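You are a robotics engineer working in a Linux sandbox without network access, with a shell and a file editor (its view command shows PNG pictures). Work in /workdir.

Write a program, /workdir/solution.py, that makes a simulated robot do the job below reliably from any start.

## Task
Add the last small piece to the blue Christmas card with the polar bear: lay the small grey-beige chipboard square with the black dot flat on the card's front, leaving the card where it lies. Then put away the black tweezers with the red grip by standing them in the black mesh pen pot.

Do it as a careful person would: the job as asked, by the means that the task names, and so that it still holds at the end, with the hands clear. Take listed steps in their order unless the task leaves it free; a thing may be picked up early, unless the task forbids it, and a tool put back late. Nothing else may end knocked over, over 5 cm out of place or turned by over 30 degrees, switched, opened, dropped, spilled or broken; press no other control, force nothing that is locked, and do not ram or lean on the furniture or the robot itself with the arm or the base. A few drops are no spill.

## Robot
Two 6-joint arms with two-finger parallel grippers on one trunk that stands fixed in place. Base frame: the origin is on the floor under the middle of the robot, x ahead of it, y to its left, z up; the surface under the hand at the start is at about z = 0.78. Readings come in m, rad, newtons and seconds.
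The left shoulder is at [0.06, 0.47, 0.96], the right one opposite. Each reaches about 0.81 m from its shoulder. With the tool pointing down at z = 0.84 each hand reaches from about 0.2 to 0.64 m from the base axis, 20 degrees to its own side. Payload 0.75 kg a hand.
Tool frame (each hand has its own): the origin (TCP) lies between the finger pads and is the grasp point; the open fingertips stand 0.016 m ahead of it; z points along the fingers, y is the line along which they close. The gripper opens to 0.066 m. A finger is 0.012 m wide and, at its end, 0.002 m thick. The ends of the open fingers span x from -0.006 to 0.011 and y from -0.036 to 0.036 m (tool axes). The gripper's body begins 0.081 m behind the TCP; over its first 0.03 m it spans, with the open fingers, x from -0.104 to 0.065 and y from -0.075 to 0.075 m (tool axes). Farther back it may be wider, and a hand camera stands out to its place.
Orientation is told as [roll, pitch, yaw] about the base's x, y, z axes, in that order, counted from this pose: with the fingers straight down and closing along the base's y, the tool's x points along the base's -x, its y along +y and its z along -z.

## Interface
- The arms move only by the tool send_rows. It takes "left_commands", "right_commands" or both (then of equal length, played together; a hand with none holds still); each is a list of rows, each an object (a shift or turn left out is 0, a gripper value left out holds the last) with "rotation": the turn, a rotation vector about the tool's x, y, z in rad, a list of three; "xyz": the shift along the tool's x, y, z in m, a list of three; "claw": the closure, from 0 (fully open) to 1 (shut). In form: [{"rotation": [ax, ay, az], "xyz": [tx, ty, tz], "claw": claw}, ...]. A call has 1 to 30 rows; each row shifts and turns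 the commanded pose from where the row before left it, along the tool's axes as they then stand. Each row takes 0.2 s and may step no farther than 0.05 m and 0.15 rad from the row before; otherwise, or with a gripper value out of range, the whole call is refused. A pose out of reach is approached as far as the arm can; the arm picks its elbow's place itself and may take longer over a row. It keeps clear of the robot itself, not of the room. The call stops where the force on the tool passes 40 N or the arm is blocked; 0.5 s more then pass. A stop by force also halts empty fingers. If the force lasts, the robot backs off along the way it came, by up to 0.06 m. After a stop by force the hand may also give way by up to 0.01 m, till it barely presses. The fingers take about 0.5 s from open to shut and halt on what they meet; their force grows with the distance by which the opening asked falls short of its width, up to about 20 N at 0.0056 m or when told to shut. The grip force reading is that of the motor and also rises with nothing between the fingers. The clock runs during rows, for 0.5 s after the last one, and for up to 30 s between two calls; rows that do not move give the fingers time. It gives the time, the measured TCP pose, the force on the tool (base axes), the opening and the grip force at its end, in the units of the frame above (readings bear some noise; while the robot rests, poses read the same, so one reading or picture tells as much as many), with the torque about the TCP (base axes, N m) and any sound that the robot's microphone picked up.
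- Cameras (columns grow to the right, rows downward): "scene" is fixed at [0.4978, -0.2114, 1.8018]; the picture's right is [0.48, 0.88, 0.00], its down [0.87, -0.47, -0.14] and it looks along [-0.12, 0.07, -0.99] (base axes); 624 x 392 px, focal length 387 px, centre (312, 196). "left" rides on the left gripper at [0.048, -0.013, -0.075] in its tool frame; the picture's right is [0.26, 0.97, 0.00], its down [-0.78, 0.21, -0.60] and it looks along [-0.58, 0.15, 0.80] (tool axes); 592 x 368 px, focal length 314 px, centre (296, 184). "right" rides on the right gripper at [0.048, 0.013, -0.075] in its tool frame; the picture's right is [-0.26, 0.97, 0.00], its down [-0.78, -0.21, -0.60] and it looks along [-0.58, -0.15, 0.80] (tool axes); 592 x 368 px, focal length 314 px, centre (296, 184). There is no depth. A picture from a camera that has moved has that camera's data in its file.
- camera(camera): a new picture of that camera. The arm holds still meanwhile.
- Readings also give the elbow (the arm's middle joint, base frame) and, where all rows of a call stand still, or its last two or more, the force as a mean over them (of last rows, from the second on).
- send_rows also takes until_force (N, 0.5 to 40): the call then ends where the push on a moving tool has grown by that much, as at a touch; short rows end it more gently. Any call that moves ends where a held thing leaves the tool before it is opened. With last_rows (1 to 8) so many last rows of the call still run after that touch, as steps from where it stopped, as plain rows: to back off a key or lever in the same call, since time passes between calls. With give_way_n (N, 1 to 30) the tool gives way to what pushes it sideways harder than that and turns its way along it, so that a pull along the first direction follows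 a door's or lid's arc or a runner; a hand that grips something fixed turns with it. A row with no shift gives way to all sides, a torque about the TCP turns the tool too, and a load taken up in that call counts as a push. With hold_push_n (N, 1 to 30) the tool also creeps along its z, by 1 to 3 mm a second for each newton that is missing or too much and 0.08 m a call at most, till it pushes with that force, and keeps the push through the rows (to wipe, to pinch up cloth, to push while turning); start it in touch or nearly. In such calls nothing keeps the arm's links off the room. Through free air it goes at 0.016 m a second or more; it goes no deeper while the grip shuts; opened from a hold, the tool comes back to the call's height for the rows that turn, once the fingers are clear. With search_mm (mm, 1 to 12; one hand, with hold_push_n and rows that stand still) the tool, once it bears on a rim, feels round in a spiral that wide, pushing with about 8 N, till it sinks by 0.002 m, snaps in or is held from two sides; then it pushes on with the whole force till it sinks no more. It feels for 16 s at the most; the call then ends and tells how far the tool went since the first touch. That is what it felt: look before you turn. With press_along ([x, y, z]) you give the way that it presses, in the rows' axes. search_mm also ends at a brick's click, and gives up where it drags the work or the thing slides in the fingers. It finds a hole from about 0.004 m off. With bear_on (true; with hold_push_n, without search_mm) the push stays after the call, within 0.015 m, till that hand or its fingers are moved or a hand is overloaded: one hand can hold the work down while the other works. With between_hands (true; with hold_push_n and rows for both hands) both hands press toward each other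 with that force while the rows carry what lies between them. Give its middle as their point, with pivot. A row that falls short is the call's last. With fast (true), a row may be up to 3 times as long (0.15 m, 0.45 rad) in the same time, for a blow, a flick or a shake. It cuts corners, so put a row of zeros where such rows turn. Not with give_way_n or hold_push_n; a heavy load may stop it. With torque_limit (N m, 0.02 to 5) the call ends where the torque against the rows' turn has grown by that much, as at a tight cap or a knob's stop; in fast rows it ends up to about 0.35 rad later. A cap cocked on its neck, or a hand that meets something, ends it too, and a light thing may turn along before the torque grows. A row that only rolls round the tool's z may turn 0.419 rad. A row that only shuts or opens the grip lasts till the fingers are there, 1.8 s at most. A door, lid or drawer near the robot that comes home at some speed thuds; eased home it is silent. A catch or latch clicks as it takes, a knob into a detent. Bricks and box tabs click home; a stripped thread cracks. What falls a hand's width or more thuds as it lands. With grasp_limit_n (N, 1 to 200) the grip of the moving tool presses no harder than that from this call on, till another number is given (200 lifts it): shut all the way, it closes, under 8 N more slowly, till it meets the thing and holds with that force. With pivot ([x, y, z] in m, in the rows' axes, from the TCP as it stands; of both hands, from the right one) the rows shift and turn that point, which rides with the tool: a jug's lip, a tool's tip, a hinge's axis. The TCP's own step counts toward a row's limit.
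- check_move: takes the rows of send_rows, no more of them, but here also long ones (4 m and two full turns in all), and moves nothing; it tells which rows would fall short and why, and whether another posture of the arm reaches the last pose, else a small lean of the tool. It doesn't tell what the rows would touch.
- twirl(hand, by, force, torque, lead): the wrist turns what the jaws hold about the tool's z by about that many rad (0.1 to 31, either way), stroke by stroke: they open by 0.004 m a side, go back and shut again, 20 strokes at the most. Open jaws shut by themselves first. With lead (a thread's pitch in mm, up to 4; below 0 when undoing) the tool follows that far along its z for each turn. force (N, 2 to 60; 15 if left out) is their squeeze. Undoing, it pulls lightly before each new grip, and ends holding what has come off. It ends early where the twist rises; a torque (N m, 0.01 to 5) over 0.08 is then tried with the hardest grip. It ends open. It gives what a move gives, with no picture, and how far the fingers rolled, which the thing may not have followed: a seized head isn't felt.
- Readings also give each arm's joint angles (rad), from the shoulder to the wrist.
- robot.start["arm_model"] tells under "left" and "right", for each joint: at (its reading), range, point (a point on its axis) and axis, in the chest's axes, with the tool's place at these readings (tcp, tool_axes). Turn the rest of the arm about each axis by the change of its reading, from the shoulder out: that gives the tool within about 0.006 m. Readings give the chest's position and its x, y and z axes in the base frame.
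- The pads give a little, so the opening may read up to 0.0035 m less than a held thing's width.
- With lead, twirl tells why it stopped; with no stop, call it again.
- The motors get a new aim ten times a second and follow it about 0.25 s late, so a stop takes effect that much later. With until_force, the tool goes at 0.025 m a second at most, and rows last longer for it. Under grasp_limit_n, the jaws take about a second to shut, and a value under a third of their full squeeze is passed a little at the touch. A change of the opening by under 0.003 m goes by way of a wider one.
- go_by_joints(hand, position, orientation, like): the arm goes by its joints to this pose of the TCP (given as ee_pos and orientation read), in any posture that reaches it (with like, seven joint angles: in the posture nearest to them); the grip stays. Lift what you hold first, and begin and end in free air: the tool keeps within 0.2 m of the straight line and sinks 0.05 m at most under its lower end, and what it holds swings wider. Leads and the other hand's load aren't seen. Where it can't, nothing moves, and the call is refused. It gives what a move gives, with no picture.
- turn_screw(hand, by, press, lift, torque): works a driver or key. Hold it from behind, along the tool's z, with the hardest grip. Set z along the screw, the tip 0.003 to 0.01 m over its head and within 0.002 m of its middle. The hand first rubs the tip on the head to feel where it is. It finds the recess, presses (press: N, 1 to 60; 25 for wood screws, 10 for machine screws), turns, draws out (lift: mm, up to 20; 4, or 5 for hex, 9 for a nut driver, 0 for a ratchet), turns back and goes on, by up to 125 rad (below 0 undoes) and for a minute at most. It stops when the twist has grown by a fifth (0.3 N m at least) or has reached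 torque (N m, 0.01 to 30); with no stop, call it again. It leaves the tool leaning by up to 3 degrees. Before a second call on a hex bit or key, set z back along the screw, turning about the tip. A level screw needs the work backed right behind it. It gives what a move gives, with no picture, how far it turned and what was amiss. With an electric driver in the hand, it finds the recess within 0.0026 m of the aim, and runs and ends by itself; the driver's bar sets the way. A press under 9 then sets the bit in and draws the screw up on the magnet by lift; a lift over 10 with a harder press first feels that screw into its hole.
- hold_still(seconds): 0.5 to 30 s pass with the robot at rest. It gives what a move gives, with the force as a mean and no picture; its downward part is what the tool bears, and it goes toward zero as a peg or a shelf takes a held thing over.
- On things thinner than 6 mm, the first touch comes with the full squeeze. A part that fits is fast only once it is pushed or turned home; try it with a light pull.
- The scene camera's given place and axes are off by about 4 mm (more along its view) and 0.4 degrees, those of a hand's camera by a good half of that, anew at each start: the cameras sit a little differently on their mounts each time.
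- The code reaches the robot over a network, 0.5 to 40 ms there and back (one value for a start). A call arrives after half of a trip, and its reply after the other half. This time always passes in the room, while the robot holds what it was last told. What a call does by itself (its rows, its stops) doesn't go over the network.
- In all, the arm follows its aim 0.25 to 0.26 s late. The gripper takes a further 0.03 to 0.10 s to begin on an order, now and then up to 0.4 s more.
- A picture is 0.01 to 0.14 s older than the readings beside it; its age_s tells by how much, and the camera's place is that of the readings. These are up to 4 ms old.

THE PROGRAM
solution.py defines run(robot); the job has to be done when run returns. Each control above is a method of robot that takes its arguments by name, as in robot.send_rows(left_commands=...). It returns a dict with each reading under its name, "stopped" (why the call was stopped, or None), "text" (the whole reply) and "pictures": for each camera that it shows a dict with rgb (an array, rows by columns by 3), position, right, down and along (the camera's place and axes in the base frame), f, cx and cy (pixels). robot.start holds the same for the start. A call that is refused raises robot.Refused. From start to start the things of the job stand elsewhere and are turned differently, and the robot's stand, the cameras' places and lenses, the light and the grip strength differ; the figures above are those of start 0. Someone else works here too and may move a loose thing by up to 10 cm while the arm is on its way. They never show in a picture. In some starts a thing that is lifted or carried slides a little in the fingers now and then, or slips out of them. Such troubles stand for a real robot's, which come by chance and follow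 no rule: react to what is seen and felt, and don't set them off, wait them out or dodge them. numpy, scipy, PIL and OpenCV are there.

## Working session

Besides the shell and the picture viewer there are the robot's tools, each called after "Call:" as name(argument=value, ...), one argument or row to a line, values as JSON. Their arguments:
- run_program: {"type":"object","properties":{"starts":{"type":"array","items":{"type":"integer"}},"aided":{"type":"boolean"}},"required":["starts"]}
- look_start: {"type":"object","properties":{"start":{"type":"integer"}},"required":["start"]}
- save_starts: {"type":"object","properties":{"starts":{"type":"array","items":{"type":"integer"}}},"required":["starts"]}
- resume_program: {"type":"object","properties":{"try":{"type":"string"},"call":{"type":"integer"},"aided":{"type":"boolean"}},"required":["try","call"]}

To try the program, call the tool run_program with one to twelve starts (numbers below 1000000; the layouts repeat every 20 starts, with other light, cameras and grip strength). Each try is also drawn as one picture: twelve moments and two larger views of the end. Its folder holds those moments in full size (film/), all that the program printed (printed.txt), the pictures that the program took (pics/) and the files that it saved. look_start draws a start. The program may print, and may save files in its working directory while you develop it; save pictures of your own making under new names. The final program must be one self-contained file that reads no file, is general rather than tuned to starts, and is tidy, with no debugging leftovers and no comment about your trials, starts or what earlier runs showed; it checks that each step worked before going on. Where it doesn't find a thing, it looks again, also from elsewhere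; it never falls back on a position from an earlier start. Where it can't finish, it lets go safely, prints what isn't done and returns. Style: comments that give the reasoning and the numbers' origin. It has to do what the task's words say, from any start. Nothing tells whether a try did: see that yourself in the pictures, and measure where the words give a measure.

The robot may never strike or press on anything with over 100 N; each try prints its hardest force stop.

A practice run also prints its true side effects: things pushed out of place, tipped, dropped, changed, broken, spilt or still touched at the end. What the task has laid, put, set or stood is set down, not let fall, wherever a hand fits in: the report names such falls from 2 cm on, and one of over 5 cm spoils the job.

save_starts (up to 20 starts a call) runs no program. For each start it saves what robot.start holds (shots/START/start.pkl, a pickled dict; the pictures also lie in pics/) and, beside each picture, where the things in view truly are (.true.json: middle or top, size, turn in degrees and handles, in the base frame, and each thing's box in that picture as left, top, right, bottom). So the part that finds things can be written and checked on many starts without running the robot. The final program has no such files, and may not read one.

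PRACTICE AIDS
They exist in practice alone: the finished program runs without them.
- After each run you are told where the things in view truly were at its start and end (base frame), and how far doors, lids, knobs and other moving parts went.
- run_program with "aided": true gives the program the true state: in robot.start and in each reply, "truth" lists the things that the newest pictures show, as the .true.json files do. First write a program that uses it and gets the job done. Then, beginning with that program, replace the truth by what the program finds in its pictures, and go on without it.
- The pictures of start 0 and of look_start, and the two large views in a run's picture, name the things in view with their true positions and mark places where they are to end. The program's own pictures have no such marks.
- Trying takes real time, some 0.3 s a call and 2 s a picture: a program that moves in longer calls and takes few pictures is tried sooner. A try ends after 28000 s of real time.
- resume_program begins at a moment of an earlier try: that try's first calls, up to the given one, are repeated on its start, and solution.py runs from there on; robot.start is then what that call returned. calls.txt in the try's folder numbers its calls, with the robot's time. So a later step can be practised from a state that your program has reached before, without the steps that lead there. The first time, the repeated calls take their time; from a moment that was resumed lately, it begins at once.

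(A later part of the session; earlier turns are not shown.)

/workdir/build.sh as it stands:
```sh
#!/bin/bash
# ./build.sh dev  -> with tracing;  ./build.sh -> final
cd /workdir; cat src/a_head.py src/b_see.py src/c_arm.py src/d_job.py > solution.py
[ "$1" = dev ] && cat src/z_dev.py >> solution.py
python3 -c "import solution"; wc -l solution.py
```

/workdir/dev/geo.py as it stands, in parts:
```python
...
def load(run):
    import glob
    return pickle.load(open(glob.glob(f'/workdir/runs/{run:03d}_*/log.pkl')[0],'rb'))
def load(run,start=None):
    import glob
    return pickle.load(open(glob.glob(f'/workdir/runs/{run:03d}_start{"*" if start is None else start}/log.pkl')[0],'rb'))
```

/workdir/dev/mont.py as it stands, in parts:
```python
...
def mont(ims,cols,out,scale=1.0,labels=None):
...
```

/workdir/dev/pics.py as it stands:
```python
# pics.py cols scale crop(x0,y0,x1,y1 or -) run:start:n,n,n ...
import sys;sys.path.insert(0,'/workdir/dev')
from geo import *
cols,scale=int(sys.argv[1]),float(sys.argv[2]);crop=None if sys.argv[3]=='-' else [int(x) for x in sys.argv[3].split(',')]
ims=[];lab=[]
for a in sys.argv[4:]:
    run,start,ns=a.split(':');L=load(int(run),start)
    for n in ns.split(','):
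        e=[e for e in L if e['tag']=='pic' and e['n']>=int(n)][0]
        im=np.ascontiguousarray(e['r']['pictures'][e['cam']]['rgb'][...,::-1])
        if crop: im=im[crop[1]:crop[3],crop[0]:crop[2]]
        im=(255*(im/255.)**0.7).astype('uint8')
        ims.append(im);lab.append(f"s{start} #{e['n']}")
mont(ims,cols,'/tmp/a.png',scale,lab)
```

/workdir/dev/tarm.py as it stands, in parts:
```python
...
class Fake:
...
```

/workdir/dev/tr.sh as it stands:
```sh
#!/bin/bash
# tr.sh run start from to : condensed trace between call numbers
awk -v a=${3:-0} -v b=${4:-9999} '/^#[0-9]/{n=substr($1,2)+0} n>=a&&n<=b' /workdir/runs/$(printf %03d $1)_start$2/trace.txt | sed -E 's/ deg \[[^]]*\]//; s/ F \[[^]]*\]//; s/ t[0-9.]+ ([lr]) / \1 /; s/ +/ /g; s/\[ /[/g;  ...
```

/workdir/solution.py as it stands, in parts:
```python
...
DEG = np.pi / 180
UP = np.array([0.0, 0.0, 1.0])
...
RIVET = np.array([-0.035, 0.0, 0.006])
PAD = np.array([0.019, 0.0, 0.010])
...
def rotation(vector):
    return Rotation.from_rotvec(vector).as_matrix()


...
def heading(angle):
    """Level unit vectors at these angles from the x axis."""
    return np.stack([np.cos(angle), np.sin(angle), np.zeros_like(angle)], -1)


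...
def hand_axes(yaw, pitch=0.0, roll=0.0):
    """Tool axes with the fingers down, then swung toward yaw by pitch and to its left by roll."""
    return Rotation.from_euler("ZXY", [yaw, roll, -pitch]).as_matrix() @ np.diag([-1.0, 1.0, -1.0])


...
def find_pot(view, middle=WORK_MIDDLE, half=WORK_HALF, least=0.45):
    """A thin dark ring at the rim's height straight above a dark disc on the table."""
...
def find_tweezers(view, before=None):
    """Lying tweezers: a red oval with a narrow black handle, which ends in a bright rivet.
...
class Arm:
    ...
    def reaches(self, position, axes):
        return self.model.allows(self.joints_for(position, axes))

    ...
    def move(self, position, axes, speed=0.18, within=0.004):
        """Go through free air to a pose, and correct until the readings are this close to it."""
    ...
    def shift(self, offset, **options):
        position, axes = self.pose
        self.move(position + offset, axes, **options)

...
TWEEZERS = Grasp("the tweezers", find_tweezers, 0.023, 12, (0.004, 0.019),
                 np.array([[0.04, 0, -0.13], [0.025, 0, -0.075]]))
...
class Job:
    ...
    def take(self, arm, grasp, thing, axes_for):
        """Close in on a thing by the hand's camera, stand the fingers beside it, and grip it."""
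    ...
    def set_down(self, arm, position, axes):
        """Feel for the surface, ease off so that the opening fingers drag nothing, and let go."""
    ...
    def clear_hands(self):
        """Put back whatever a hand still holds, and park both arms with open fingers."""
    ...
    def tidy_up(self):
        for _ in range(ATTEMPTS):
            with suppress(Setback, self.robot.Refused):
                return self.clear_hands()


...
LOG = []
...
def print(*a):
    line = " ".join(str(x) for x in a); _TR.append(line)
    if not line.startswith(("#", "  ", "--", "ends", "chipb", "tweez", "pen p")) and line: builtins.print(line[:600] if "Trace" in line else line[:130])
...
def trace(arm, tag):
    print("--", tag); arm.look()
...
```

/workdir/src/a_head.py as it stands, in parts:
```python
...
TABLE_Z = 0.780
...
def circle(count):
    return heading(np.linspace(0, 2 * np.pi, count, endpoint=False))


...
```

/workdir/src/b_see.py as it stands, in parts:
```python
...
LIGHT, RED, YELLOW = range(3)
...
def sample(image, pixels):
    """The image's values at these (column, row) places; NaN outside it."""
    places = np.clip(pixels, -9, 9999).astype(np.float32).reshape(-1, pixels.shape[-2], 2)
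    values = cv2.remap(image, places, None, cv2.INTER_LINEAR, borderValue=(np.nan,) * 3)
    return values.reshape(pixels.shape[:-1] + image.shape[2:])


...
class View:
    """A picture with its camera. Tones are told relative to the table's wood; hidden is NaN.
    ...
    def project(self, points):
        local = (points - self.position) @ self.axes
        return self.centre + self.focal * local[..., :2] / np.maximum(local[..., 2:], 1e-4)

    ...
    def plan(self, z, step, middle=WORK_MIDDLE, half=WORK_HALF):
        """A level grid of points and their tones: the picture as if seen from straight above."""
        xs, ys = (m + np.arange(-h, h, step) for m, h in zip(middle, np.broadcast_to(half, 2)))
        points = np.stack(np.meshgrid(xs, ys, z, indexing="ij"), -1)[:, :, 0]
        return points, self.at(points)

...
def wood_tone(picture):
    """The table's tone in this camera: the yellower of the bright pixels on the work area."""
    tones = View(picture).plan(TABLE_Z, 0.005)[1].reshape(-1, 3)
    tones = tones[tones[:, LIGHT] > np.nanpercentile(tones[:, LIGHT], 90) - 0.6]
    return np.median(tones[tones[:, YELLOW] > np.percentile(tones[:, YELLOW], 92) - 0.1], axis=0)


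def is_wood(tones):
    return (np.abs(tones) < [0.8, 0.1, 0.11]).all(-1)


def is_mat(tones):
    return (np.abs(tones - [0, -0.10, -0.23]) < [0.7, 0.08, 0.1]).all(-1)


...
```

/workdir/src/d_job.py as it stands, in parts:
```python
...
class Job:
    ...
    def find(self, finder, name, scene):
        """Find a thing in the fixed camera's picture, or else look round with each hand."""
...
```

View /tmp/a.png

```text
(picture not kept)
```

```bash
cd /workdir && for s in 7 5; do dev/tr.sh 9 $s | tac | sed '/lifted/q' | tac | grep -v "r look w[0-9./]* $" | cut -c1-175 | head -14; done; grep -n "pen pot" runs/009_start{5,7}/trace.txt | sed -E 's/ deg \[[^]]*\]//; s/.*(#[0-9]+).*(tweez.*)/\1 \2/' | tail -7; dev/tr.sh 9 5 49 53; cd dev; python3 pics.py 3 0.75 - 9:7:105,110,112,116 9:5:170,175
```

```text
-- lifted
#106(1) r mv [.299 -.232 .986 ] err [-2. 2.4 0.4] w11.4/10.0 tweezers[.298, -.238, 0.96] y-34.0 t70
 find_pot [322. -270. 780.] y0.0
#108(1) r mv [.322 -.277 .986 ] err [-2.1 1.1 0.6] w11.4/10.5 tweezers[.321, -.285, 0.96] y-34.0 t70
 find_pot [322. -270. 780.] y0.0
#110(1) r mv [.322 -.277 .873 ] err [-1.3 -1.4 -2.7] w11.2/10.2 tweezers[.322, -.287, .844] y-33.0 t70
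-- low
#112(1) r open w23.4/0.1 tweezers[.317, -.285, .831] y-20.0 t82 pen pot[.319, -.273, .829] y-121.0 t0
-- released
#114(1) r mv [.297 -.238 0.93 ] err [-0.6 -0.8 0. ] w23.2/0.1 tweezers[.318, -.283, .831] y-17.0 t86
#115(1) r open w65.8/0.0 
#116(1) r mv [.297 -.234 .986 ] err [-1.9 -1.6 0.2] w65.8/0.1 
-- out
#118(1) r mv [.249 -.520 1.1 ] err [-2.9 -1.8 0.4] w65.8/0.0 
-- lifted
#170(1) r mv [.430 -.196 .983] err [-0.1 -0.5 0.8] w13.5/10.3 tweezers[.434, -.195, .966] y-70.0 t103
 find_pot [436. -250. 780.] y0.0
#172(1) r mv [.439 -.257 .983] err [-0.2 2.8 -0.8] w13.5/10.5 tweezers[.443, -.253, .964] y-71.0 t103
 find_pot [434. -250. 780.] y0.0
#174(1) r mv [.437 -.257 .870] err [1.6 -0.1 1.5] w13.5/9.9 tweezers[.443, -.254, .852] y-69.0 t104
-- low
#176(1) r open w25.3/0.1 tweezers[.436, -.245, .831] y-69.0 t81 pen pot[.437, -.241, 0.83] y-69.0 t2
-- released
#178(1) r mv [.416 -.219 0.93 ] err [-1.2 -4.2 -2.5] w25.5/0.1 tweezers[.433, -.245, 0.83] y-64.0 t84 pen pot[.434, -.241, .829] y-67.0 t0
#179(1) r open w65.5/0.1 
#180(1) r mv [.412 -.214 .983] err [-3.3 -0.4 -1.3] w65.5/0.1 
-- out
#182(1) r mv [.250 -0.52 1.1 ] err [-2.8 0.6 -2.1] w65.5/0.1 
runs/009_start5/trace.txt:1:chipboar[0.388, 0.221, 0.781] y165.0 t0 tweezers[0.688, -0.189, 0.791] y-99.0 t2 pen pot[0.441, -0.239, 0.829] y-70.0 t0 card fro[0.402, -0.063, 0.782] yNone tNone
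#176 tweezers[0.436, -0.245, 0.831] y-69.0 t81 pen pot[0.437, -0.241, 0.83] y-69.0 t2
#178 tweezers[0.433, -0.245, 0.83] y-64.0 t84 pen pot[0.434, -0.241, 0.829] y-67.0 t0
runs/009_start7/trace.txt:1:chipboar[0.41, 0.149, 0.781] y-99.0 t0 tweezers[0.688, -0.139, 0.791] y-99.0 t2 pen pot[0.324, -0.271, 0.829] y-122.0 t0 card fro[0.413, -0.053, 0.782] yNone tNone
#112 tweezers[0.317, -0.285, 0.831] y-20.0 t82 pen pot[0.319, -0.273, 0.829] y-121.0 t0
#49(1) r look w13.5/9.4 
#50(1) r mv [.629 -.289 0.93 ] err [0.4 1.6 -1.5] w13.5/9.8 tweezers[.634, -0.27, 0.91] y-101.0 t3
-- lifted
#51(1) r look w13.5/9.8 
#52(1) r mv [.431 -.194 .984] err [103.1 -50.4 -27. ] w0.0/12.2 ! tweezers[.688, -.305, .799] y-86.0 t128
Setback: stopped in row 10 (right hand): the held thing left the tool; the commanded pose is now the measured one
#53(1) r open w0.0/11.8 tweezers[.703, -.308, .796] y-87.0 t175
#53(1) r grip w0.0/11.8 
```

View /tmp/a.png

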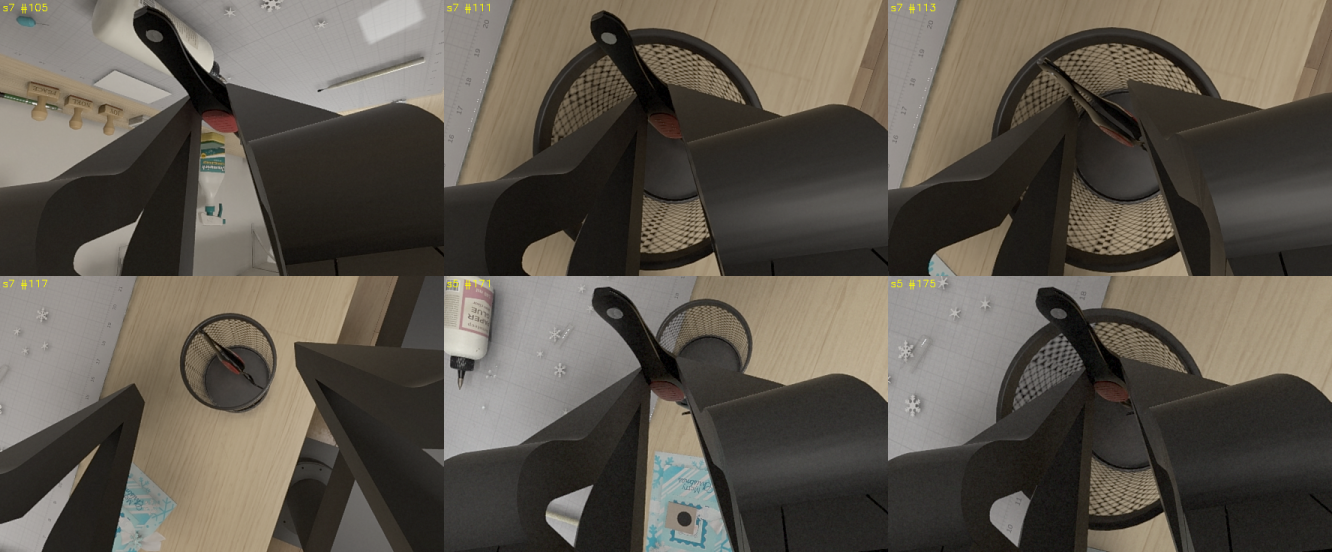

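```bash
cd /workdir && cat > src/z_exp.py <<'E'

def _T(name):
    for e in LOG[::-1]:
        for t in e["r"].get("truth", []):
            if t["name"] == name and t["centre"][0] < .85: return t

VAR = [(48, 38, 12, 0), (52, 38, 12, 8), (48, 45, 6, 12), (52, 45, 8, 16), (46, 42, 10, 6), (54, 42, 3, 28)]
def _run(robot):
    job = Job(robot); job.clear_hands(); arm = job.arms[1]; home = None
    k0 = int(robot.start["left_ee_pos"][0] * 1e4) % 6
    for k in range(7):
        d, pitch, roll, skew = v = VAR[(k + k0) % 6]
        RIVET[0], PAD[0] = -d / 1e3, 0.054 - d / 1e3
        try:
            scene = job.scene(); tw = find_tweezers(scene); job.pot = find_pot(scene)
            if tw is None: break
            T0 = _T("tweezers"); home = home or T0
            job.take(arm, TWEEZERS._replace(force=16, opening=0.025, widths=(0.004, 0.02)), tw, lambda s: hand_axes(s.yaw - skew * DEG, pitch * DEG, -roll * DEG))
            t0 = arm.reply["time_s"]; T = _T("tweezers"); w = round(arm.opening * 1e3, 1), T["tilt"], T["yaw"] - T0["yaw"], _T("glue bottle")["centre"][0]
            trace(arm, "gripped"); p0, a0 = arm.pose
            try:
                arm.move(p0 + [-0.015, -0.015, 0.010], rotation(UP * (T0["yaw"] - T["yaw"]) * DEG * .5) @ a0, speed=0.05)
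                for i in range(2): arm.shift([0, -.02, 0], within=.02); arm.shift([0, .02, 0], within=.02)
                T = _T("tweezers"); print("v", v, w, "held", round(arm.opening * 1e3, 1), T["tilt"])
                turn = rotation(UP * (home["yaw"] - T["yaw"]) * DEG); p, a = arm.pose
                p = np.r_[(home["centre"] + turn @ (p - T["centre"]))[:2], p0[2]]; a = turn @ a
                for r in range(16):
                    a2 = rotation(-heading(tw.yaw) * r * DEG) @ a
                    if arm.reaches(p + [.005, 0, 0], a2): break
                job.set_down(arm, p + UP * .001, a2)
            except Setback as why: print("v", v, w, "LOST after", round(arm.reply["time_s"] - t0, 1), str(why)[:60])
        except Setback as why: print("v", v, str(why)[:40], _T("tweezers")["tilt"])
        job.tidy_up()
E
./build.sh dev && cat src/z_exp.py >> solution.py
```

```text
1243 solution.py
```

Call:
run_program(
  starts=[0,3,4,5,1],
  aided=true,
)

```text
start 0: the program ran to its end; ended at 2 s after 1 calls; force stops 0; side effects: none; picture: runs/010_start0/film.png
truly, at the start (base frame, m): chipboard square middle [0.379, -0.01, 0.781], turned 29.0 degrees; tweezers middle [0.688, -0.189, 0.791], turned -99.0 degrees; pen pot middle [0.4, -0.276, 0.829], turned -44.0 degrees; card front middle [0.374, -0.136, 0.782], turned to -0.0 degrees (shut 0.0, open 172.0); ribbon bow middle [0.371, -0.167, 0.786], turned to -0.0 degrees (shut -4.0, open 60.0); ribbon bow middle [0.379, -0.196, 0.783], turned to -4.5 degrees (shut -9.0, open 60.0); wax pick middle [0.587, 0.013, 0.79], turned 99.0 degrees
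truly, at the end (base frame, m): chipboard square middle [0.379, -0.01, 0.781], turned 29.0 degrees; tweezers middle [0.688, -0.189, 0.791], turned -99.0 degrees; pen pot middle [0.4, -0.276, 0.829], turned -44.0 degrees; ribbon bow middle [0.379, -0.196, 0.783], turned to -4.5 degrees (shut -9.0, open 60.0); ribbon bow middle [0.371, -0.167, 0.786], turned to -0.0 degrees (shut -4.0, open 60.0); card front middle [0.374, -0.136, 0.782], turned to -0.0 degrees (shut 0.0, open 172.0)
truly, parts that move: card front turns from 0 (shut) to 172 (open) degrees: -0 at the start, -0 to -0 on the way, -0 at the end; ribbon bow turns from -4 (shut) to 60 (open) degrees: -0 at the start, -0 to -0 on the way, -0 at the end; ribbon bow turns from -9 (shut) to 60 (open) degrees: -4.5 at the start, -4.5 to -4.5 on the way, -4.5 at the end
Trace ~~^^^^^
  File "solution.py", line 979, in park
    arm.move(rest, hand_axes(0.0), within=0.02)
    ~~~~~~~~^^^^^^^^^^^^^^^^^^^^^^^^^^^^^^^^^^^
  File "solution.py", line 1214, in g
    res = f(self, *a, **k); return res
  File "solution.py", line 695, in move
    ways = self.follow(path)
  File "solution.py", line 688, in follow
    self.send(commands[1:])
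    ~~~~~~~~~^^^^^^^^^^^^^^
  File "solution.py", line 653, in send
    raise Setback(self.reply["stopped"] or f"the {self.side} arm fell short")
<run_path>.Setback: the left arm fell short

start 3: the program ran to its end; ended at 509 s after 281 calls; force stops 0; side effects: none; picture: runs/010_start3/film.png
truly, at the start (base frame, m): chipboard square middle [0.383, 0.049, 0.781], turned -1.0 degrees; tweezers middle [0.688, -0.189, 0.791], turned -99.0 degrees; pen pot middle [0.321, -0.287, 0.829], turned -111.0 degrees; card front middle [0.388, -0.069, 0.782], turned to -0.0 degrees (shut 0.0, open 172.0); ribbon bow middle [0.419, -0.066, 0.786], turned to -0.0 degrees (shut -4.0, open 60.0); ribbon bow middle [0.446, -0.051, 0.783], turned to -4.5 degrees (shut -9.0, open 60.0); wax pick middle [0.587, 0.013, 0.79], turned 99.0 degrees
truly, at the end (base frame, m): chipboard square middle [0.383, 0.049, 0.781], turned -1.0 degrees; tweezers middle [0.699, -0.191, 0.79], turned -101.0 degrees; pen pot middle [0.321, -0.287, 0.829], turned -111.0 degrees; card offcut middle [0.525, 0.594, 0.784], turned -95.0 degrees; card offcut middle [0.525, 0.618, 0.784], turned -91.0 degrees; scrap tray middle [0.525, 0.63, 0.792], turned -90.0 degrees; card offcut middle [0.525, 0.642, 0.784], turned -87.0 degrees; card offcut middle [0.525, 0.666, 0.784], turned -83.0 degrees
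truly, parts that move: card front turns from 0 (shut) to 172 (open) degrees: -0 at the start, -0 to -0 on the way, -0 at the end; ribbon bow turns from -4 (shut) to 60 (open) degrees: -0 at the start, -0 to -0 on the way, -0 at the end; ribbon bow turns from -9 (shut) to 60 (open) degrees: -4.5 at the start, -4.5 to -4.5 on the way, -4.5 at the end; tweezer grip turns from 0 (shut) to 4 (open) degrees: -0 at the start, -0 to 2.3 on the way, -0 at the end; sequin box lid turns from 0 (shut) to 150 (open) degrees: -0 at the start, -0 to -0 on the way, -0 at the end; ribbon bow turns from -9 (shut) to 60 (open) degrees: -4.5 at the start, -4.5 to -4.5 on the way, -4.5 at the end; ribbon bow turns from -4 (shut) to 60 (open) degrees: -0 at the start, -0 to -0 on the way, -0 at the end
v (54, 42, 3, 28) (13.3, 2, -37.0, 0.738) held 13.3 3
v (48, 38, 12, 0) (14.0, 6, 0.0, 0.753) held 14.0 5
v (52, 38, 12, 8) (14.4, 10, -7.0, 0.753) held 14.4 10
v (48, 45, 6, 12) (15.0, 7, -5.0, 0.753) held 15.0 6
v (52, 45, 8, 16) (14.6, 9, -16.0, 0.753) held 14.6 9
v (46, 42, 10, 6) (14.6, 9, -4.0, 0.753) held 14.6 9
v (54, 42, 3, 28) (14.7, 5, -38.0, 0.753) held 14.6 5

start 4: the program ran to its end; ended at 394 s after 196 calls; force stops 0; side effects: none; picture: runs/010_start4/film.png
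truly, at the start (base frame, m): chipboard square middle [0.397, 0.176, 0.781], turned -56.0 degrees; tweezers middle [0.688, -0.189, 0.791], turned -99.0 degrees; pen pot middle [0.422, -0.325, 0.829], turned -126.0 degrees; card front middle [0.393, 0.021, 0.782], turned to -0.0 degrees (shut 0.0, open 172.0); ribbon bow middle [0.406, -0.007, 0.786], turned to -0.0 degrees (shut -4.0, open 60.0); ribbon bow middle [0.428, -0.028, 0.783], turned to -4.5 degrees (shut -9.0, open 60.0); pointed paper snowflake middle [0.608, -0.33, 0.786], turned -82.0 degrees; pick cap middle [0.641, -0.23, 0.791], turned 69.0 degrees; feathery paper snowflake middle [0.637, -0.182, 0.786], turned -72.0 degrees; wax pick middle [0.587, 0.013, 0.79], turned 99.0 degrees; pointed paper snowflake middle [0.661, -0.228, 0.786], turned -70.0 degrees; tweezer grip middle [0.686, -0.196, 0.796], turned to -0.0 degrees (shut 0.0, open 4.0)
truly, at the end (base frame, m): chipboard square middle [0.397, 0.176, 0.781], turned -56.0 degrees; tweezers middle [0.694, -0.246, 0.79], turned -100.0 degrees; pen pot middle [0.422, -0.325, 0.829], turned -126.0 degrees; card offcut middle [0.525, 0.594, 0.784], turned -95.0 degrees; scrap tray middle [0.525, 0.63, 0.792], turned -90.0 degrees
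truly, parts that move: card front turns from 0 (shut) to 172 (open) degrees: -0 at the start, -0 to -0 on the way, -0 at the end; ribbon bow turns from -4 (shut) to 60 (open) degrees: -0 at the start, -0 to -0 on the way, -0 at the end; ribbon bow turns from -9 (shut) to 60 (open) degrees: -4.5 at the start, -4.5 to -4.5 on the way, -4.5 at the end; tweezer grip turns from 0 (shut) to 4 (open) degrees: -0 at the start, -0 to 0.6 on the way, -0 at the end; sequin box lid turns from 0 (shut) to 150 (open) degrees: -0 at the start, -0 to -0 on the way, -0 at the end; ribbon bow turns from -9 (shut) to 60 (open) degrees: -4.5 at the start, -4.5 to -4.5 on the way, -4.5 at the end
v (54, 42, 3, 28) two pictures of the table do not agree 2
v (48, 38, 12, 0) the right hand cannot reach [ 0.682 -0.1 2
v (52, 38, 12, 8) (14.4, 11, -7.0, 0.732) held 14.4 11
v (48, 45, 6, 12) (14.8, 6, -9.0, 0.735) held 14.8 6
v (52, 45, 8, 16) the hand does not see the tweezers at th 0
v (46, 42, 10, 6) (14.8, 11, -1.0, 0.735) held 14.8 10
v (54, 42, 3, 28) (12.4, 4, -27.0, 0.74) held 12.4 4

start 5: the program ran to its end; ended at 501 s after 260 calls; force stops 0; side effects: none; picture: runs/010_start5/film.png
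truly, at the start (base frame, m): chipboard square middle [0.388, 0.221, 0.781], turned 165.0 degrees; tweezers middle [0.688, -0.189, 0.791], turned -99.0 degrees; pen pot middle [0.441, -0.239, 0.829], turned -70.0 degrees; ribbon bow middle [0.347, -0.086, 0.783], turned to -4.5 degrees (shut -9.0, open 60.0); ribbon bow middle [0.372, -0.069, 0.786], turned to -0.0 degrees (shut -4.0, open 60.0); card front middle [0.402, -0.063, 0.782], turned to -0.0 degrees (shut 0.0, open 172.0); wax pick middle [0.587, 0.013, 0.79], turned 99.0 degrees; feathery paper snowflake middle [0.637, -0.182, 0.786], turned -72.0 degrees; pick cap middle [0.641, -0.229, 0.791], turned 69.0 degrees; pointed paper snowflake middle [0.608, -0.33, 0.786], turned -82.0 degrees
truly, at the end (base frame, m): chipboard square middle [0.388, 0.221, 0.781], turned 165.0 degrees; tweezers middle [0.691, -0.189, 0.79], turned -99.0 degrees; pen pot middle [0.441, -0.239, 0.829], turned -70.0 degrees; filming light switch middle [0.45, 0.531, 1.257], slid to -0.0 (shut 0.0, open 0.01); card offcut middle [0.525, 0.618, 0.784], turned -91.0 degrees; scrap tray middle [0.525, 0.63, 0.792], turned -90.0 degrees; card offcut middle [0.525, 0.642, 0.784], turned -87.0 degrees; card offcut middle [0.525, 0.666, 0.784], turned -83.0 degrees
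truly, parts that move: ribbon bow turns from -9 (shut) to 60 (open) degrees: -4.5 at the start, -4.5 to -4.5 on the way, -4.5 at the end; ribbon bow turns from -4 (shut) to 60 (open) degrees: -0 at the start, -0 to -0 on the way, -0 at the end; card front turns from 0 (shut) to 172 (open) degrees: -0 at the start, -0 to -0 on the way, -0 at the end; filming light switch slides from 0 (shut) to 10 (open) mm: -0 at the start, -0 to -0 on the way, -0 at the end; tweezer grip turns from 0 (shut) to 4 (open) degrees: -0 at the start, -0 to 1.9 on the way, -0 at the end; sequin box lid turns from 0 (shut) to 150 (open) degrees: -0 at the start, -0 to -0 on the way, -0 at the end; ribbon bow turns from -4 (shut) to 60 (open) degrees: -0 at the start, -0 to -0 on the way, -0 at the end
v (48, 45, 6, 12) (14.7, 7, -7.0, 0.733) held 14.7 7
v (52, 45, 8, 16) (13.2, 9, -13.0, 0.736) held 13.2 9
v (46, 42, 10, 6) (14.5, 8, -1.0, 0.736) held 14.5 7
v (54, 42, 3, 28) (14.5, 3, -35.0, 0.739) held 14.5 4
v (54, 42, 3, 28) (14.5, 3, -35.0, 0.739) LOST after 17.2 the right hand cannot reach [ 0.692 -0.192  0.814]
v (48, 38, 12, 0) (14.5, 12, -1.0, 0.739) held 14.5 11
v (52, 38, 12, 8) (14.7, 16, -3.0, 0.739) held 14.7 16
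v (48, 45, 6, 12) (14.7, 7, -7.0, 0.742) held 14.7 6

start 1: the program ran to its end; ended at 408 s after 245 calls; force stops 0; side effects: none; picture: runs/010_start1/film.png
truly, at the start (base frame, m): chipboard square middle [0.404, 0.144, 0.781], turned -39.0 degrees; tweezers middle [0.688, -0.189, 0.791], turned -99.0 degrees; pen pot middle [0.355, -0.306, 0.829], turned 70.0 degrees; card front middle [0.394, 0.001, 0.782], turned to -0.0 degrees (shut 0.0, open 172.0); ribbon bow middle [0.41, -0.025, 0.786], turned to -0.0 degrees (shut -4.0, open 60.0); ribbon bow middle [0.436, -0.042, 0.783], turned to -4.5 degrees (shut -9.0, open 60.0); wax pick middle [0.587, 0.013, 0.79], turned 99.0 degrees; pointed paper snowflake middle [0.608, -0.33, 0.786], turned -82.0 degrees; pick cap middle [0.641, -0.229, 0.791], turned 69.0 degrees; feathery paper snowflake middle [0.637, -0.182, 0.786], turned -72.0 degrees; pointed paper snowflake middle [0.661, -0.228, 0.786], turned -70.0 degrees
truly, at the end (base frame, m): chipboard square middle [0.404, 0.144, 0.781], turned -39.0 degrees; tweezers middle [0.691, -0.183, 0.794], turned -99.0 degrees; pen pot middle [0.355, -0.306, 0.829], turned 70.0 degrees
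truly, parts that move: card front turns from 0 (shut) to 172 (open) degrees: -0 at the start, -0 to -0 on the way, -0 at the end; ribbon bow turns from -4 (shut) to 60 (open) degrees: -0 at the start, -0 to -0 on the way, -0 at the end; ribbon bow turns from -9 (shut) to 60 (open) degrees: -4.5 at the start, -4.5 to -4.5 on the way, -4.5 at the end; tweezer grip turns from 0 (shut) to 4 (open) degrees: -0 at the start, -0 to 3.6 on the way, -0 at the end; sequin box lid turns from 0 (shut) to 150 (open) degrees: -0 at the start, -0 to -0 on the way, -0 at the end; ribbon bow turns from -9 (shut) to 60 (open) degrees: -4.5 at the start, -4.5 to -4.5 on the way, -4.5 at the end
v (52, 45, 8, 16) the hand does not see the tweezers at th 2
v (46, 42, 10, 6) (14.4, 11, -9.0, 0.735) held 14.4 11
v (54, 42, 3, 28) (13.7, 2, -31.0, 0.746) held 13.7 2
v (54, 42, 3, 28) (13.7, 2, -31.0, 0.746) LOST after 13.6 stopped in row 22 (right hand): the held thing left the tool
v (48, 38, 12, 0) (14.4, 11, -2.0, 0.746) held 14.4 10
v (48, 38, 12, 0) (14.4, 11, -2.0, 0.746) LOST after 13.1 stopped in row 20 (right hand): the held thing left the tool
v (52, 38, 12, 8) (14.8, 168, -6.0, 0.746) held 14.8 168
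v (52, 38, 12, 8) (14.8, 168, -6.0, 0.746) LOST after 14.5 stopped in row 29 (right hand): the held thing left the tool
v (48, 45, 6, 12) (14.8, 175, -8.0, 0.746) held 14.4 178
```

```bash
cd /workdir && python3 - <<'E'
import pickle,numpy as np
L=pickle.load(open('/workdir/runs/010_start0/log.pkl','rb'))
t=L[1]['r']['text'];print(t[t.find('chest axes')+60:][:700]); print(L[0]['r']['left_joint angles'],L[1]['r']['left_joint angles'],len(L[1]['kw']['left_commands']))
E
grep -B5 "does not see" runs/010_start{1,4}/trace.txt | sed -E 's/^runs[^ ]*txt.//; s/ deg \[[^]]*\]//; s/ F \[[^]]*\]//; s/ +/ /g' | cut -c1-150;  grep -B3 "LOST" runs/010_start1/trace.txt | sed -E 's/ deg \[[^]]*\]//; s/ F \[[^]]*\]//; s/ +/ /g' | grep "^#" | cut -c1-150; dev/tr.sh 10 1 | tail -22 | grep -E "tweezers\[|open|touch"
```

```text
0]]
[1.108, 0.716, 0.0, 0.461, 0.0, 1.979, 1.107] [1.066, 0.394, 0.0, 0.557, 0.0, 2.194, 1.065] 30
 find_tweezers [ 686.6 -186.8 786. ] y77.8
#9(1) t19.6 r set_opening w31.2/0.1 
#10(1) t23.5 r move to [ 0.6819 -0.1904 0.8195] err [ 0.7 -0.8 -1.1] w31.2/0.1 
#11(1) t23.5 r look w31.2/0.1 
 find_tweezers [ 695.1 -176.2 786. ] y65.8
v (52, 45, 8, 16) the hand does not see the tweezers at th 2
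--
 find_tweezers [ 675.3 -201.5 786. ] y65.8
#114(1) t227.9 r set_opening w30.8/0.0 
#115(1) t231.0 r move to [ 0.67 -0.2041 0.8195] err [0.9 0.8 1.1] w30.8/0.0 
#116(1) t231.0 r look w30.8/0.0 
 find_tweezers [ 678.4 -185.7 786. ] y81.1
v (52, 45, 8, 16) the hand does not see the tweezers at th 0
#86(1) t144.0 r move to [ 0.6666 -0.2072 0.8156] err [ 0.6 -0.6 1. ] w13.7/13.5 tweezers[0.67, -0.21, 0.804] y-115.0 t2
#87(1) t148.8 r move to [ 0.6847 -0.1877 0.815 ] err [-5.3 -0.4 99.2] w0.0/9.7 ! tweezers[0.692, -0.206, 0.79] y-103.0 t0
#130(1) t216.9 r move to [ 0.6693 -0.2249 0.8138] err [-0.5 0. -1.1] w14.4/16.1 tweezers[0.676, -0.22, 0.797] y-104.0 t10
#131(1) t221.3 r move to [ 0.6813 -0.1945 0.8158] err [-3.2 -1.5 57.9] w0.0/18.7 ! tweezers[0.679, -0.186, 0.795] y-117.0 t180
#187(1) t301.8 r move to [ 0.6589 -0.1978 0.8192] err [-0.1 0.2 0.2] w14.8/14.2 tweezers[0.667, -0.198, 0.805] y-120.0 t168
#188(1) t308.1 r move to [ 0.6802 -0.1916 0.8165] err [-5.2 -3.6 86.5] w0.0/18.6 ! tweezers[0.669, -0.198, 0.795] y-98.0 t179
#226(1) r open w14.8/16.4 tweezers[.669, -.198, .795] y-106.0 t175
#227(1) r open w14.8/16.3 
#229(1) r mv [.648 -.218 .816] err [-0.5 -2.1 -1.5] w14.4/13.1 tweezers[.653, -.215, .795] y-102.0 t178
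#230(1) r mv [.647 -.240 .814] err [0.5 -0.2 -0.4] w14.4/13.5 tweezers[.654, -.234, .795] y-102.0 t178
#231(1) r mv [.648 -.220 .814] err [-0.8 -0.7 -0.5] w14.4/13.6 tweezers[.653, -.215, .794] y-102.0 t178
#232(1) r mv [.647 -.241 .813] err [0.4 0.6 0.7] w14.4/13.2 tweezers[.654, -.235, .795] y-102.0 t178
#233(1) r mv [.648 -.220 .814] err [-1.4 -0.6 -0.9] w14.4/13.5 tweezers[.652, -.216, .794] y-102.0 t178
#235(2) r mv [.682 -.194 .814] err [-2.7 0.9 0.8] w14.4/13.1 tweezers[.685, -0.19, .794] y-99.0 t173
#237(2) r touch_down to [.682 -.194 .807] err [0.7 -1.1 3.6] w14.1/12.9 tweezers[.688, -.192, .792] y-98.0 t175
#238(1) r mv [.683 -.195 .811] err [-1.8 -0.2 -0.4] w14.1/12.7 tweezers[.686, -.192, .792] y-98.0 t174
#239(1) r open w23.2/0.0 tweezers[.692, -.183, .794] y-99.0 t90
#240(1) r mv [.680 -.196 .825] err [-3.5 -1.7 -0.9] w23.2/0.1 tweezers[.691, -.183, .794] y-99.0 t90
#243(1) r open w65.7/0.2 
```

```bash
cd /workdir && dev/tr.sh 9 7 15 66 | grep -vE "look|find_pot|grip" | cut -c1-125; python3 - <<'E'
import pickle,numpy as np
for r,ns in (('010_start1',(87,131,188)),('009_start5',(52,))):
  L=pickle.load(open(f'/workdir/runs/{r}/log.pkl','rb'))
  for n in ns:
    t=L[n]['r']['text'];print([l for l in t.split('\n') if not l.startswith(('left_','right_','chest','time'))])
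E
```

```text
#15(3) l touch_down to [.408 .145 .798] err [0.3 -1.5 -2.8] w50.2/0.1 
 find_square [410. 145.1 780. ] y258.3
#17(1) l open w32.3/8.9 
#18(1) l open w32.3/8.3 
#19(1) l mv [.409 .145 .822] err [-0.6 -0.1 -0.9] w32.3/8.3 chipboar[.409, .149, .803] y-99.0 t0
#20(1) l mv [.432 -.043 .821] err [-2.4 0.5 2.7] w20.5/0.1 ! chipboar[0.43, -.045, .785] y-110.0 t0
Setback: stopped in row 26 (left hand): the held thing left the tool; the commanded pose is now the measured one
#21(1) l open w0.0/17.8 
#22(1) l open w0.0/17.3 
#23(1) l open w20.0/0.2 
#27(4) l mv [.430 -.042 .828] err [-0.9 1.2 -3.4] w20.0/0.1 
#28(1) l open w32.0/0.1 
#29(1) l mv [.428 -.041 .851] err [-0.5 0.3 0.1] w32.0/0.0 
#30(1) l mv [.403 -.031 0.93 ] err [-0.2 -0.7 3. ] w32.0/0.1 
#31(1) l mv [.250 .519 1.1 ] err [1.5 3.1 -3.6] w32.0/0.0 
#32(1) l open w65.9/0.0 
 find_square [428.8 -43.7 780. ] y254.0
 find_card [416. -52. 780.] y248.0
#34(1) r mv [.421 -.068 0.93 ] err [1.8 0.9 -1.3] w65.9/0.0 
#35(1) r mv [.421 -.068 .896 ] err [0.8 -0.1 0.2] w65.9/0.0 
 find_square [430.5 -42.2 780. ] y250.2
#37(1) r mv [.431 -.038 .851 ] err [0.1 1.1 0.9] w65.9/0.0 
 find_square [430. -42.9 780. ] y250.1
#38(0) r level twist [-0.4 0.7 -0.3] rise -1.7 w65.9/0.0 
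 find_square [428.8 -43.8 780. ] y249.7
#39(1) r open w49.9/0.1 
#41(2) r mv [.430 -.040 .808 ] err [1.2 1.1 0.6] w49.9/0.0 
 find_square [429.3 -43.6 780. ] y249.8
#44(2) r touch_down to [.430 -.039 .796 ] err [2.5 2.4 3.9] w49.9/0.1 chipboar[0.43, -.044, .785] y-110.0 t0 card fro[.414, -
 find_square [428.9 -44.3 780. ] y249.8
#46(1) r mv [.430 -.040 .808 ] err [0.1 0.4 -0.7] w49.9/0.1 
 find_square [428.8 -44.5 780. ] y249.9
#49(2) r touch_down to [.430 -.040 .796 ] err [0.9 0.7 -0.8] w50.1/0.1 chipboar[.431, -.044, .785] y-110.0 t0 card fro[.414, 
 find_square [429.2 -43.6 780. ] y249.8
#51(1) r open w35.5/8.2 chipboar[.428, -.042, .787] y-109.0 t3 card fro[.419, -.053, .782]
#52(1) r open w35.4/10.7 chipboar[.429, -.042, .787] y-109.0 t3
#53(1) r mv [.429 -.038 .819] err [2.3 1.7 2.1] w35.4/10.8 chipboar[.431, -0.04, .812] y-109.0 t3
#55(2) r mv [.432 -.039 .819 ] err [-1.1 -0.4 -0.2] w35.4/10.1 chipboar[.431, -.044, .809] y-111.0 t2
 find_card [416. -56. 780.] y239.0
#58(2) r mv [.434 -.046 .808 ] err [0.1 -1. -3.5] w35.4/10.8 chipboar[.433, -.051, .795] y-111.0 t2
#62(4) r touch_down to [.434 -.046 .801 ] err [0.7 -0. -4.8] w35.4/10.9 chipboar[.434, -0.05, .787] y-111.0 t2
#63(1) r mv [.434 -.046 .797] err [-0.2 -0.2 0.3] w35.4/10.6 chipboar[.433, -0.05, .788] y-111.0 t2
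#64(1) r open w44.3/0.0 chipboar[.433, -0.05, .785] y-111.0 t0
#65(1) r mv [.435 -.045 .815] err [1.5 1.9 1.3] w44.3/0.1 
#66(1) r open w65.9/0.1 
["right joints allow a turn about the tool's z of: [4.363, -1.571]", 'stopped in row 22 (right hand): the held thing left the tool; the commanded pose is now the measured one']
["right joints allow a turn about the tool's z of: [4.363, -1.571]", 'stopped in row 20 (right hand): the held thing left the tool; the commanded pose is now the measured one']
["right joints allow a turn about the tool's z of: [4.538, -1.571]", 'stopped in row 29 (right hand): the held thing left the tool; the commanded pose is now the measured one']
["right joints allow a turn about the tool's z of: [4.363, -1.571]", 'stopped in row 10 (right hand): the held thing left the tool; the commanded pose is now the measured one']
```

```bash
cd /workdir/dev && cat > bare.py <<'E'
from tplan import *
def free_room(scene):
    step=.003
    points,tones=scene.plan(TABLE_Z,step)
    smooth=cv2.GaussianBlur(tones,(5,5),0)
    light=np.nan_to_num(smooth[...,LIGHT])
    usual=cv2.medianBlur(np.uint8(np.clip(128+100*light,0,255)),17)/100-1.28
    bare=(is_wood(smooth)|is_mat(smooth)|is_wood(smooth-[0,-.05,-.115]))&(np.abs(light-usual)<0.11)
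    return points,bare,cv2.distanceTransform(np.pad(np.uint8(bare),1),cv2.DIST_L2,5)[1:-1,1:-1]*step
if __name__=='__main__':
  ims=[]
  for s in (0,5,10):
    F=Fake();F.start=pickle.load(open(f'/workdir/shots/{s}/start.pkl','rb'));p=F.start['pictures']['scene'];v=View(p,wood_tone(p))
    pts,bare,room=free_room(v);im=np.nan_to_num(sample(np.float32(p['rgb']),v.project(pts)))[...,::-1].astype('uint8').copy()
    m=im.copy();m[~bare]=(0,0,255);m[room>.06]=(0,255,0)
    for x in (.3,.4,.5,.6,.7):
        for y in np.arange(-.6,.5,.1): cv2.circle(im,(int((y+.63)/.003),int((x-.22)/.003)),1,(255,0,0),-1)
    ims+=[im,m]
  mont(ims,2,'/tmp/a.png',1.6)
E
python3 bare.py
```

```text
(no output)
```

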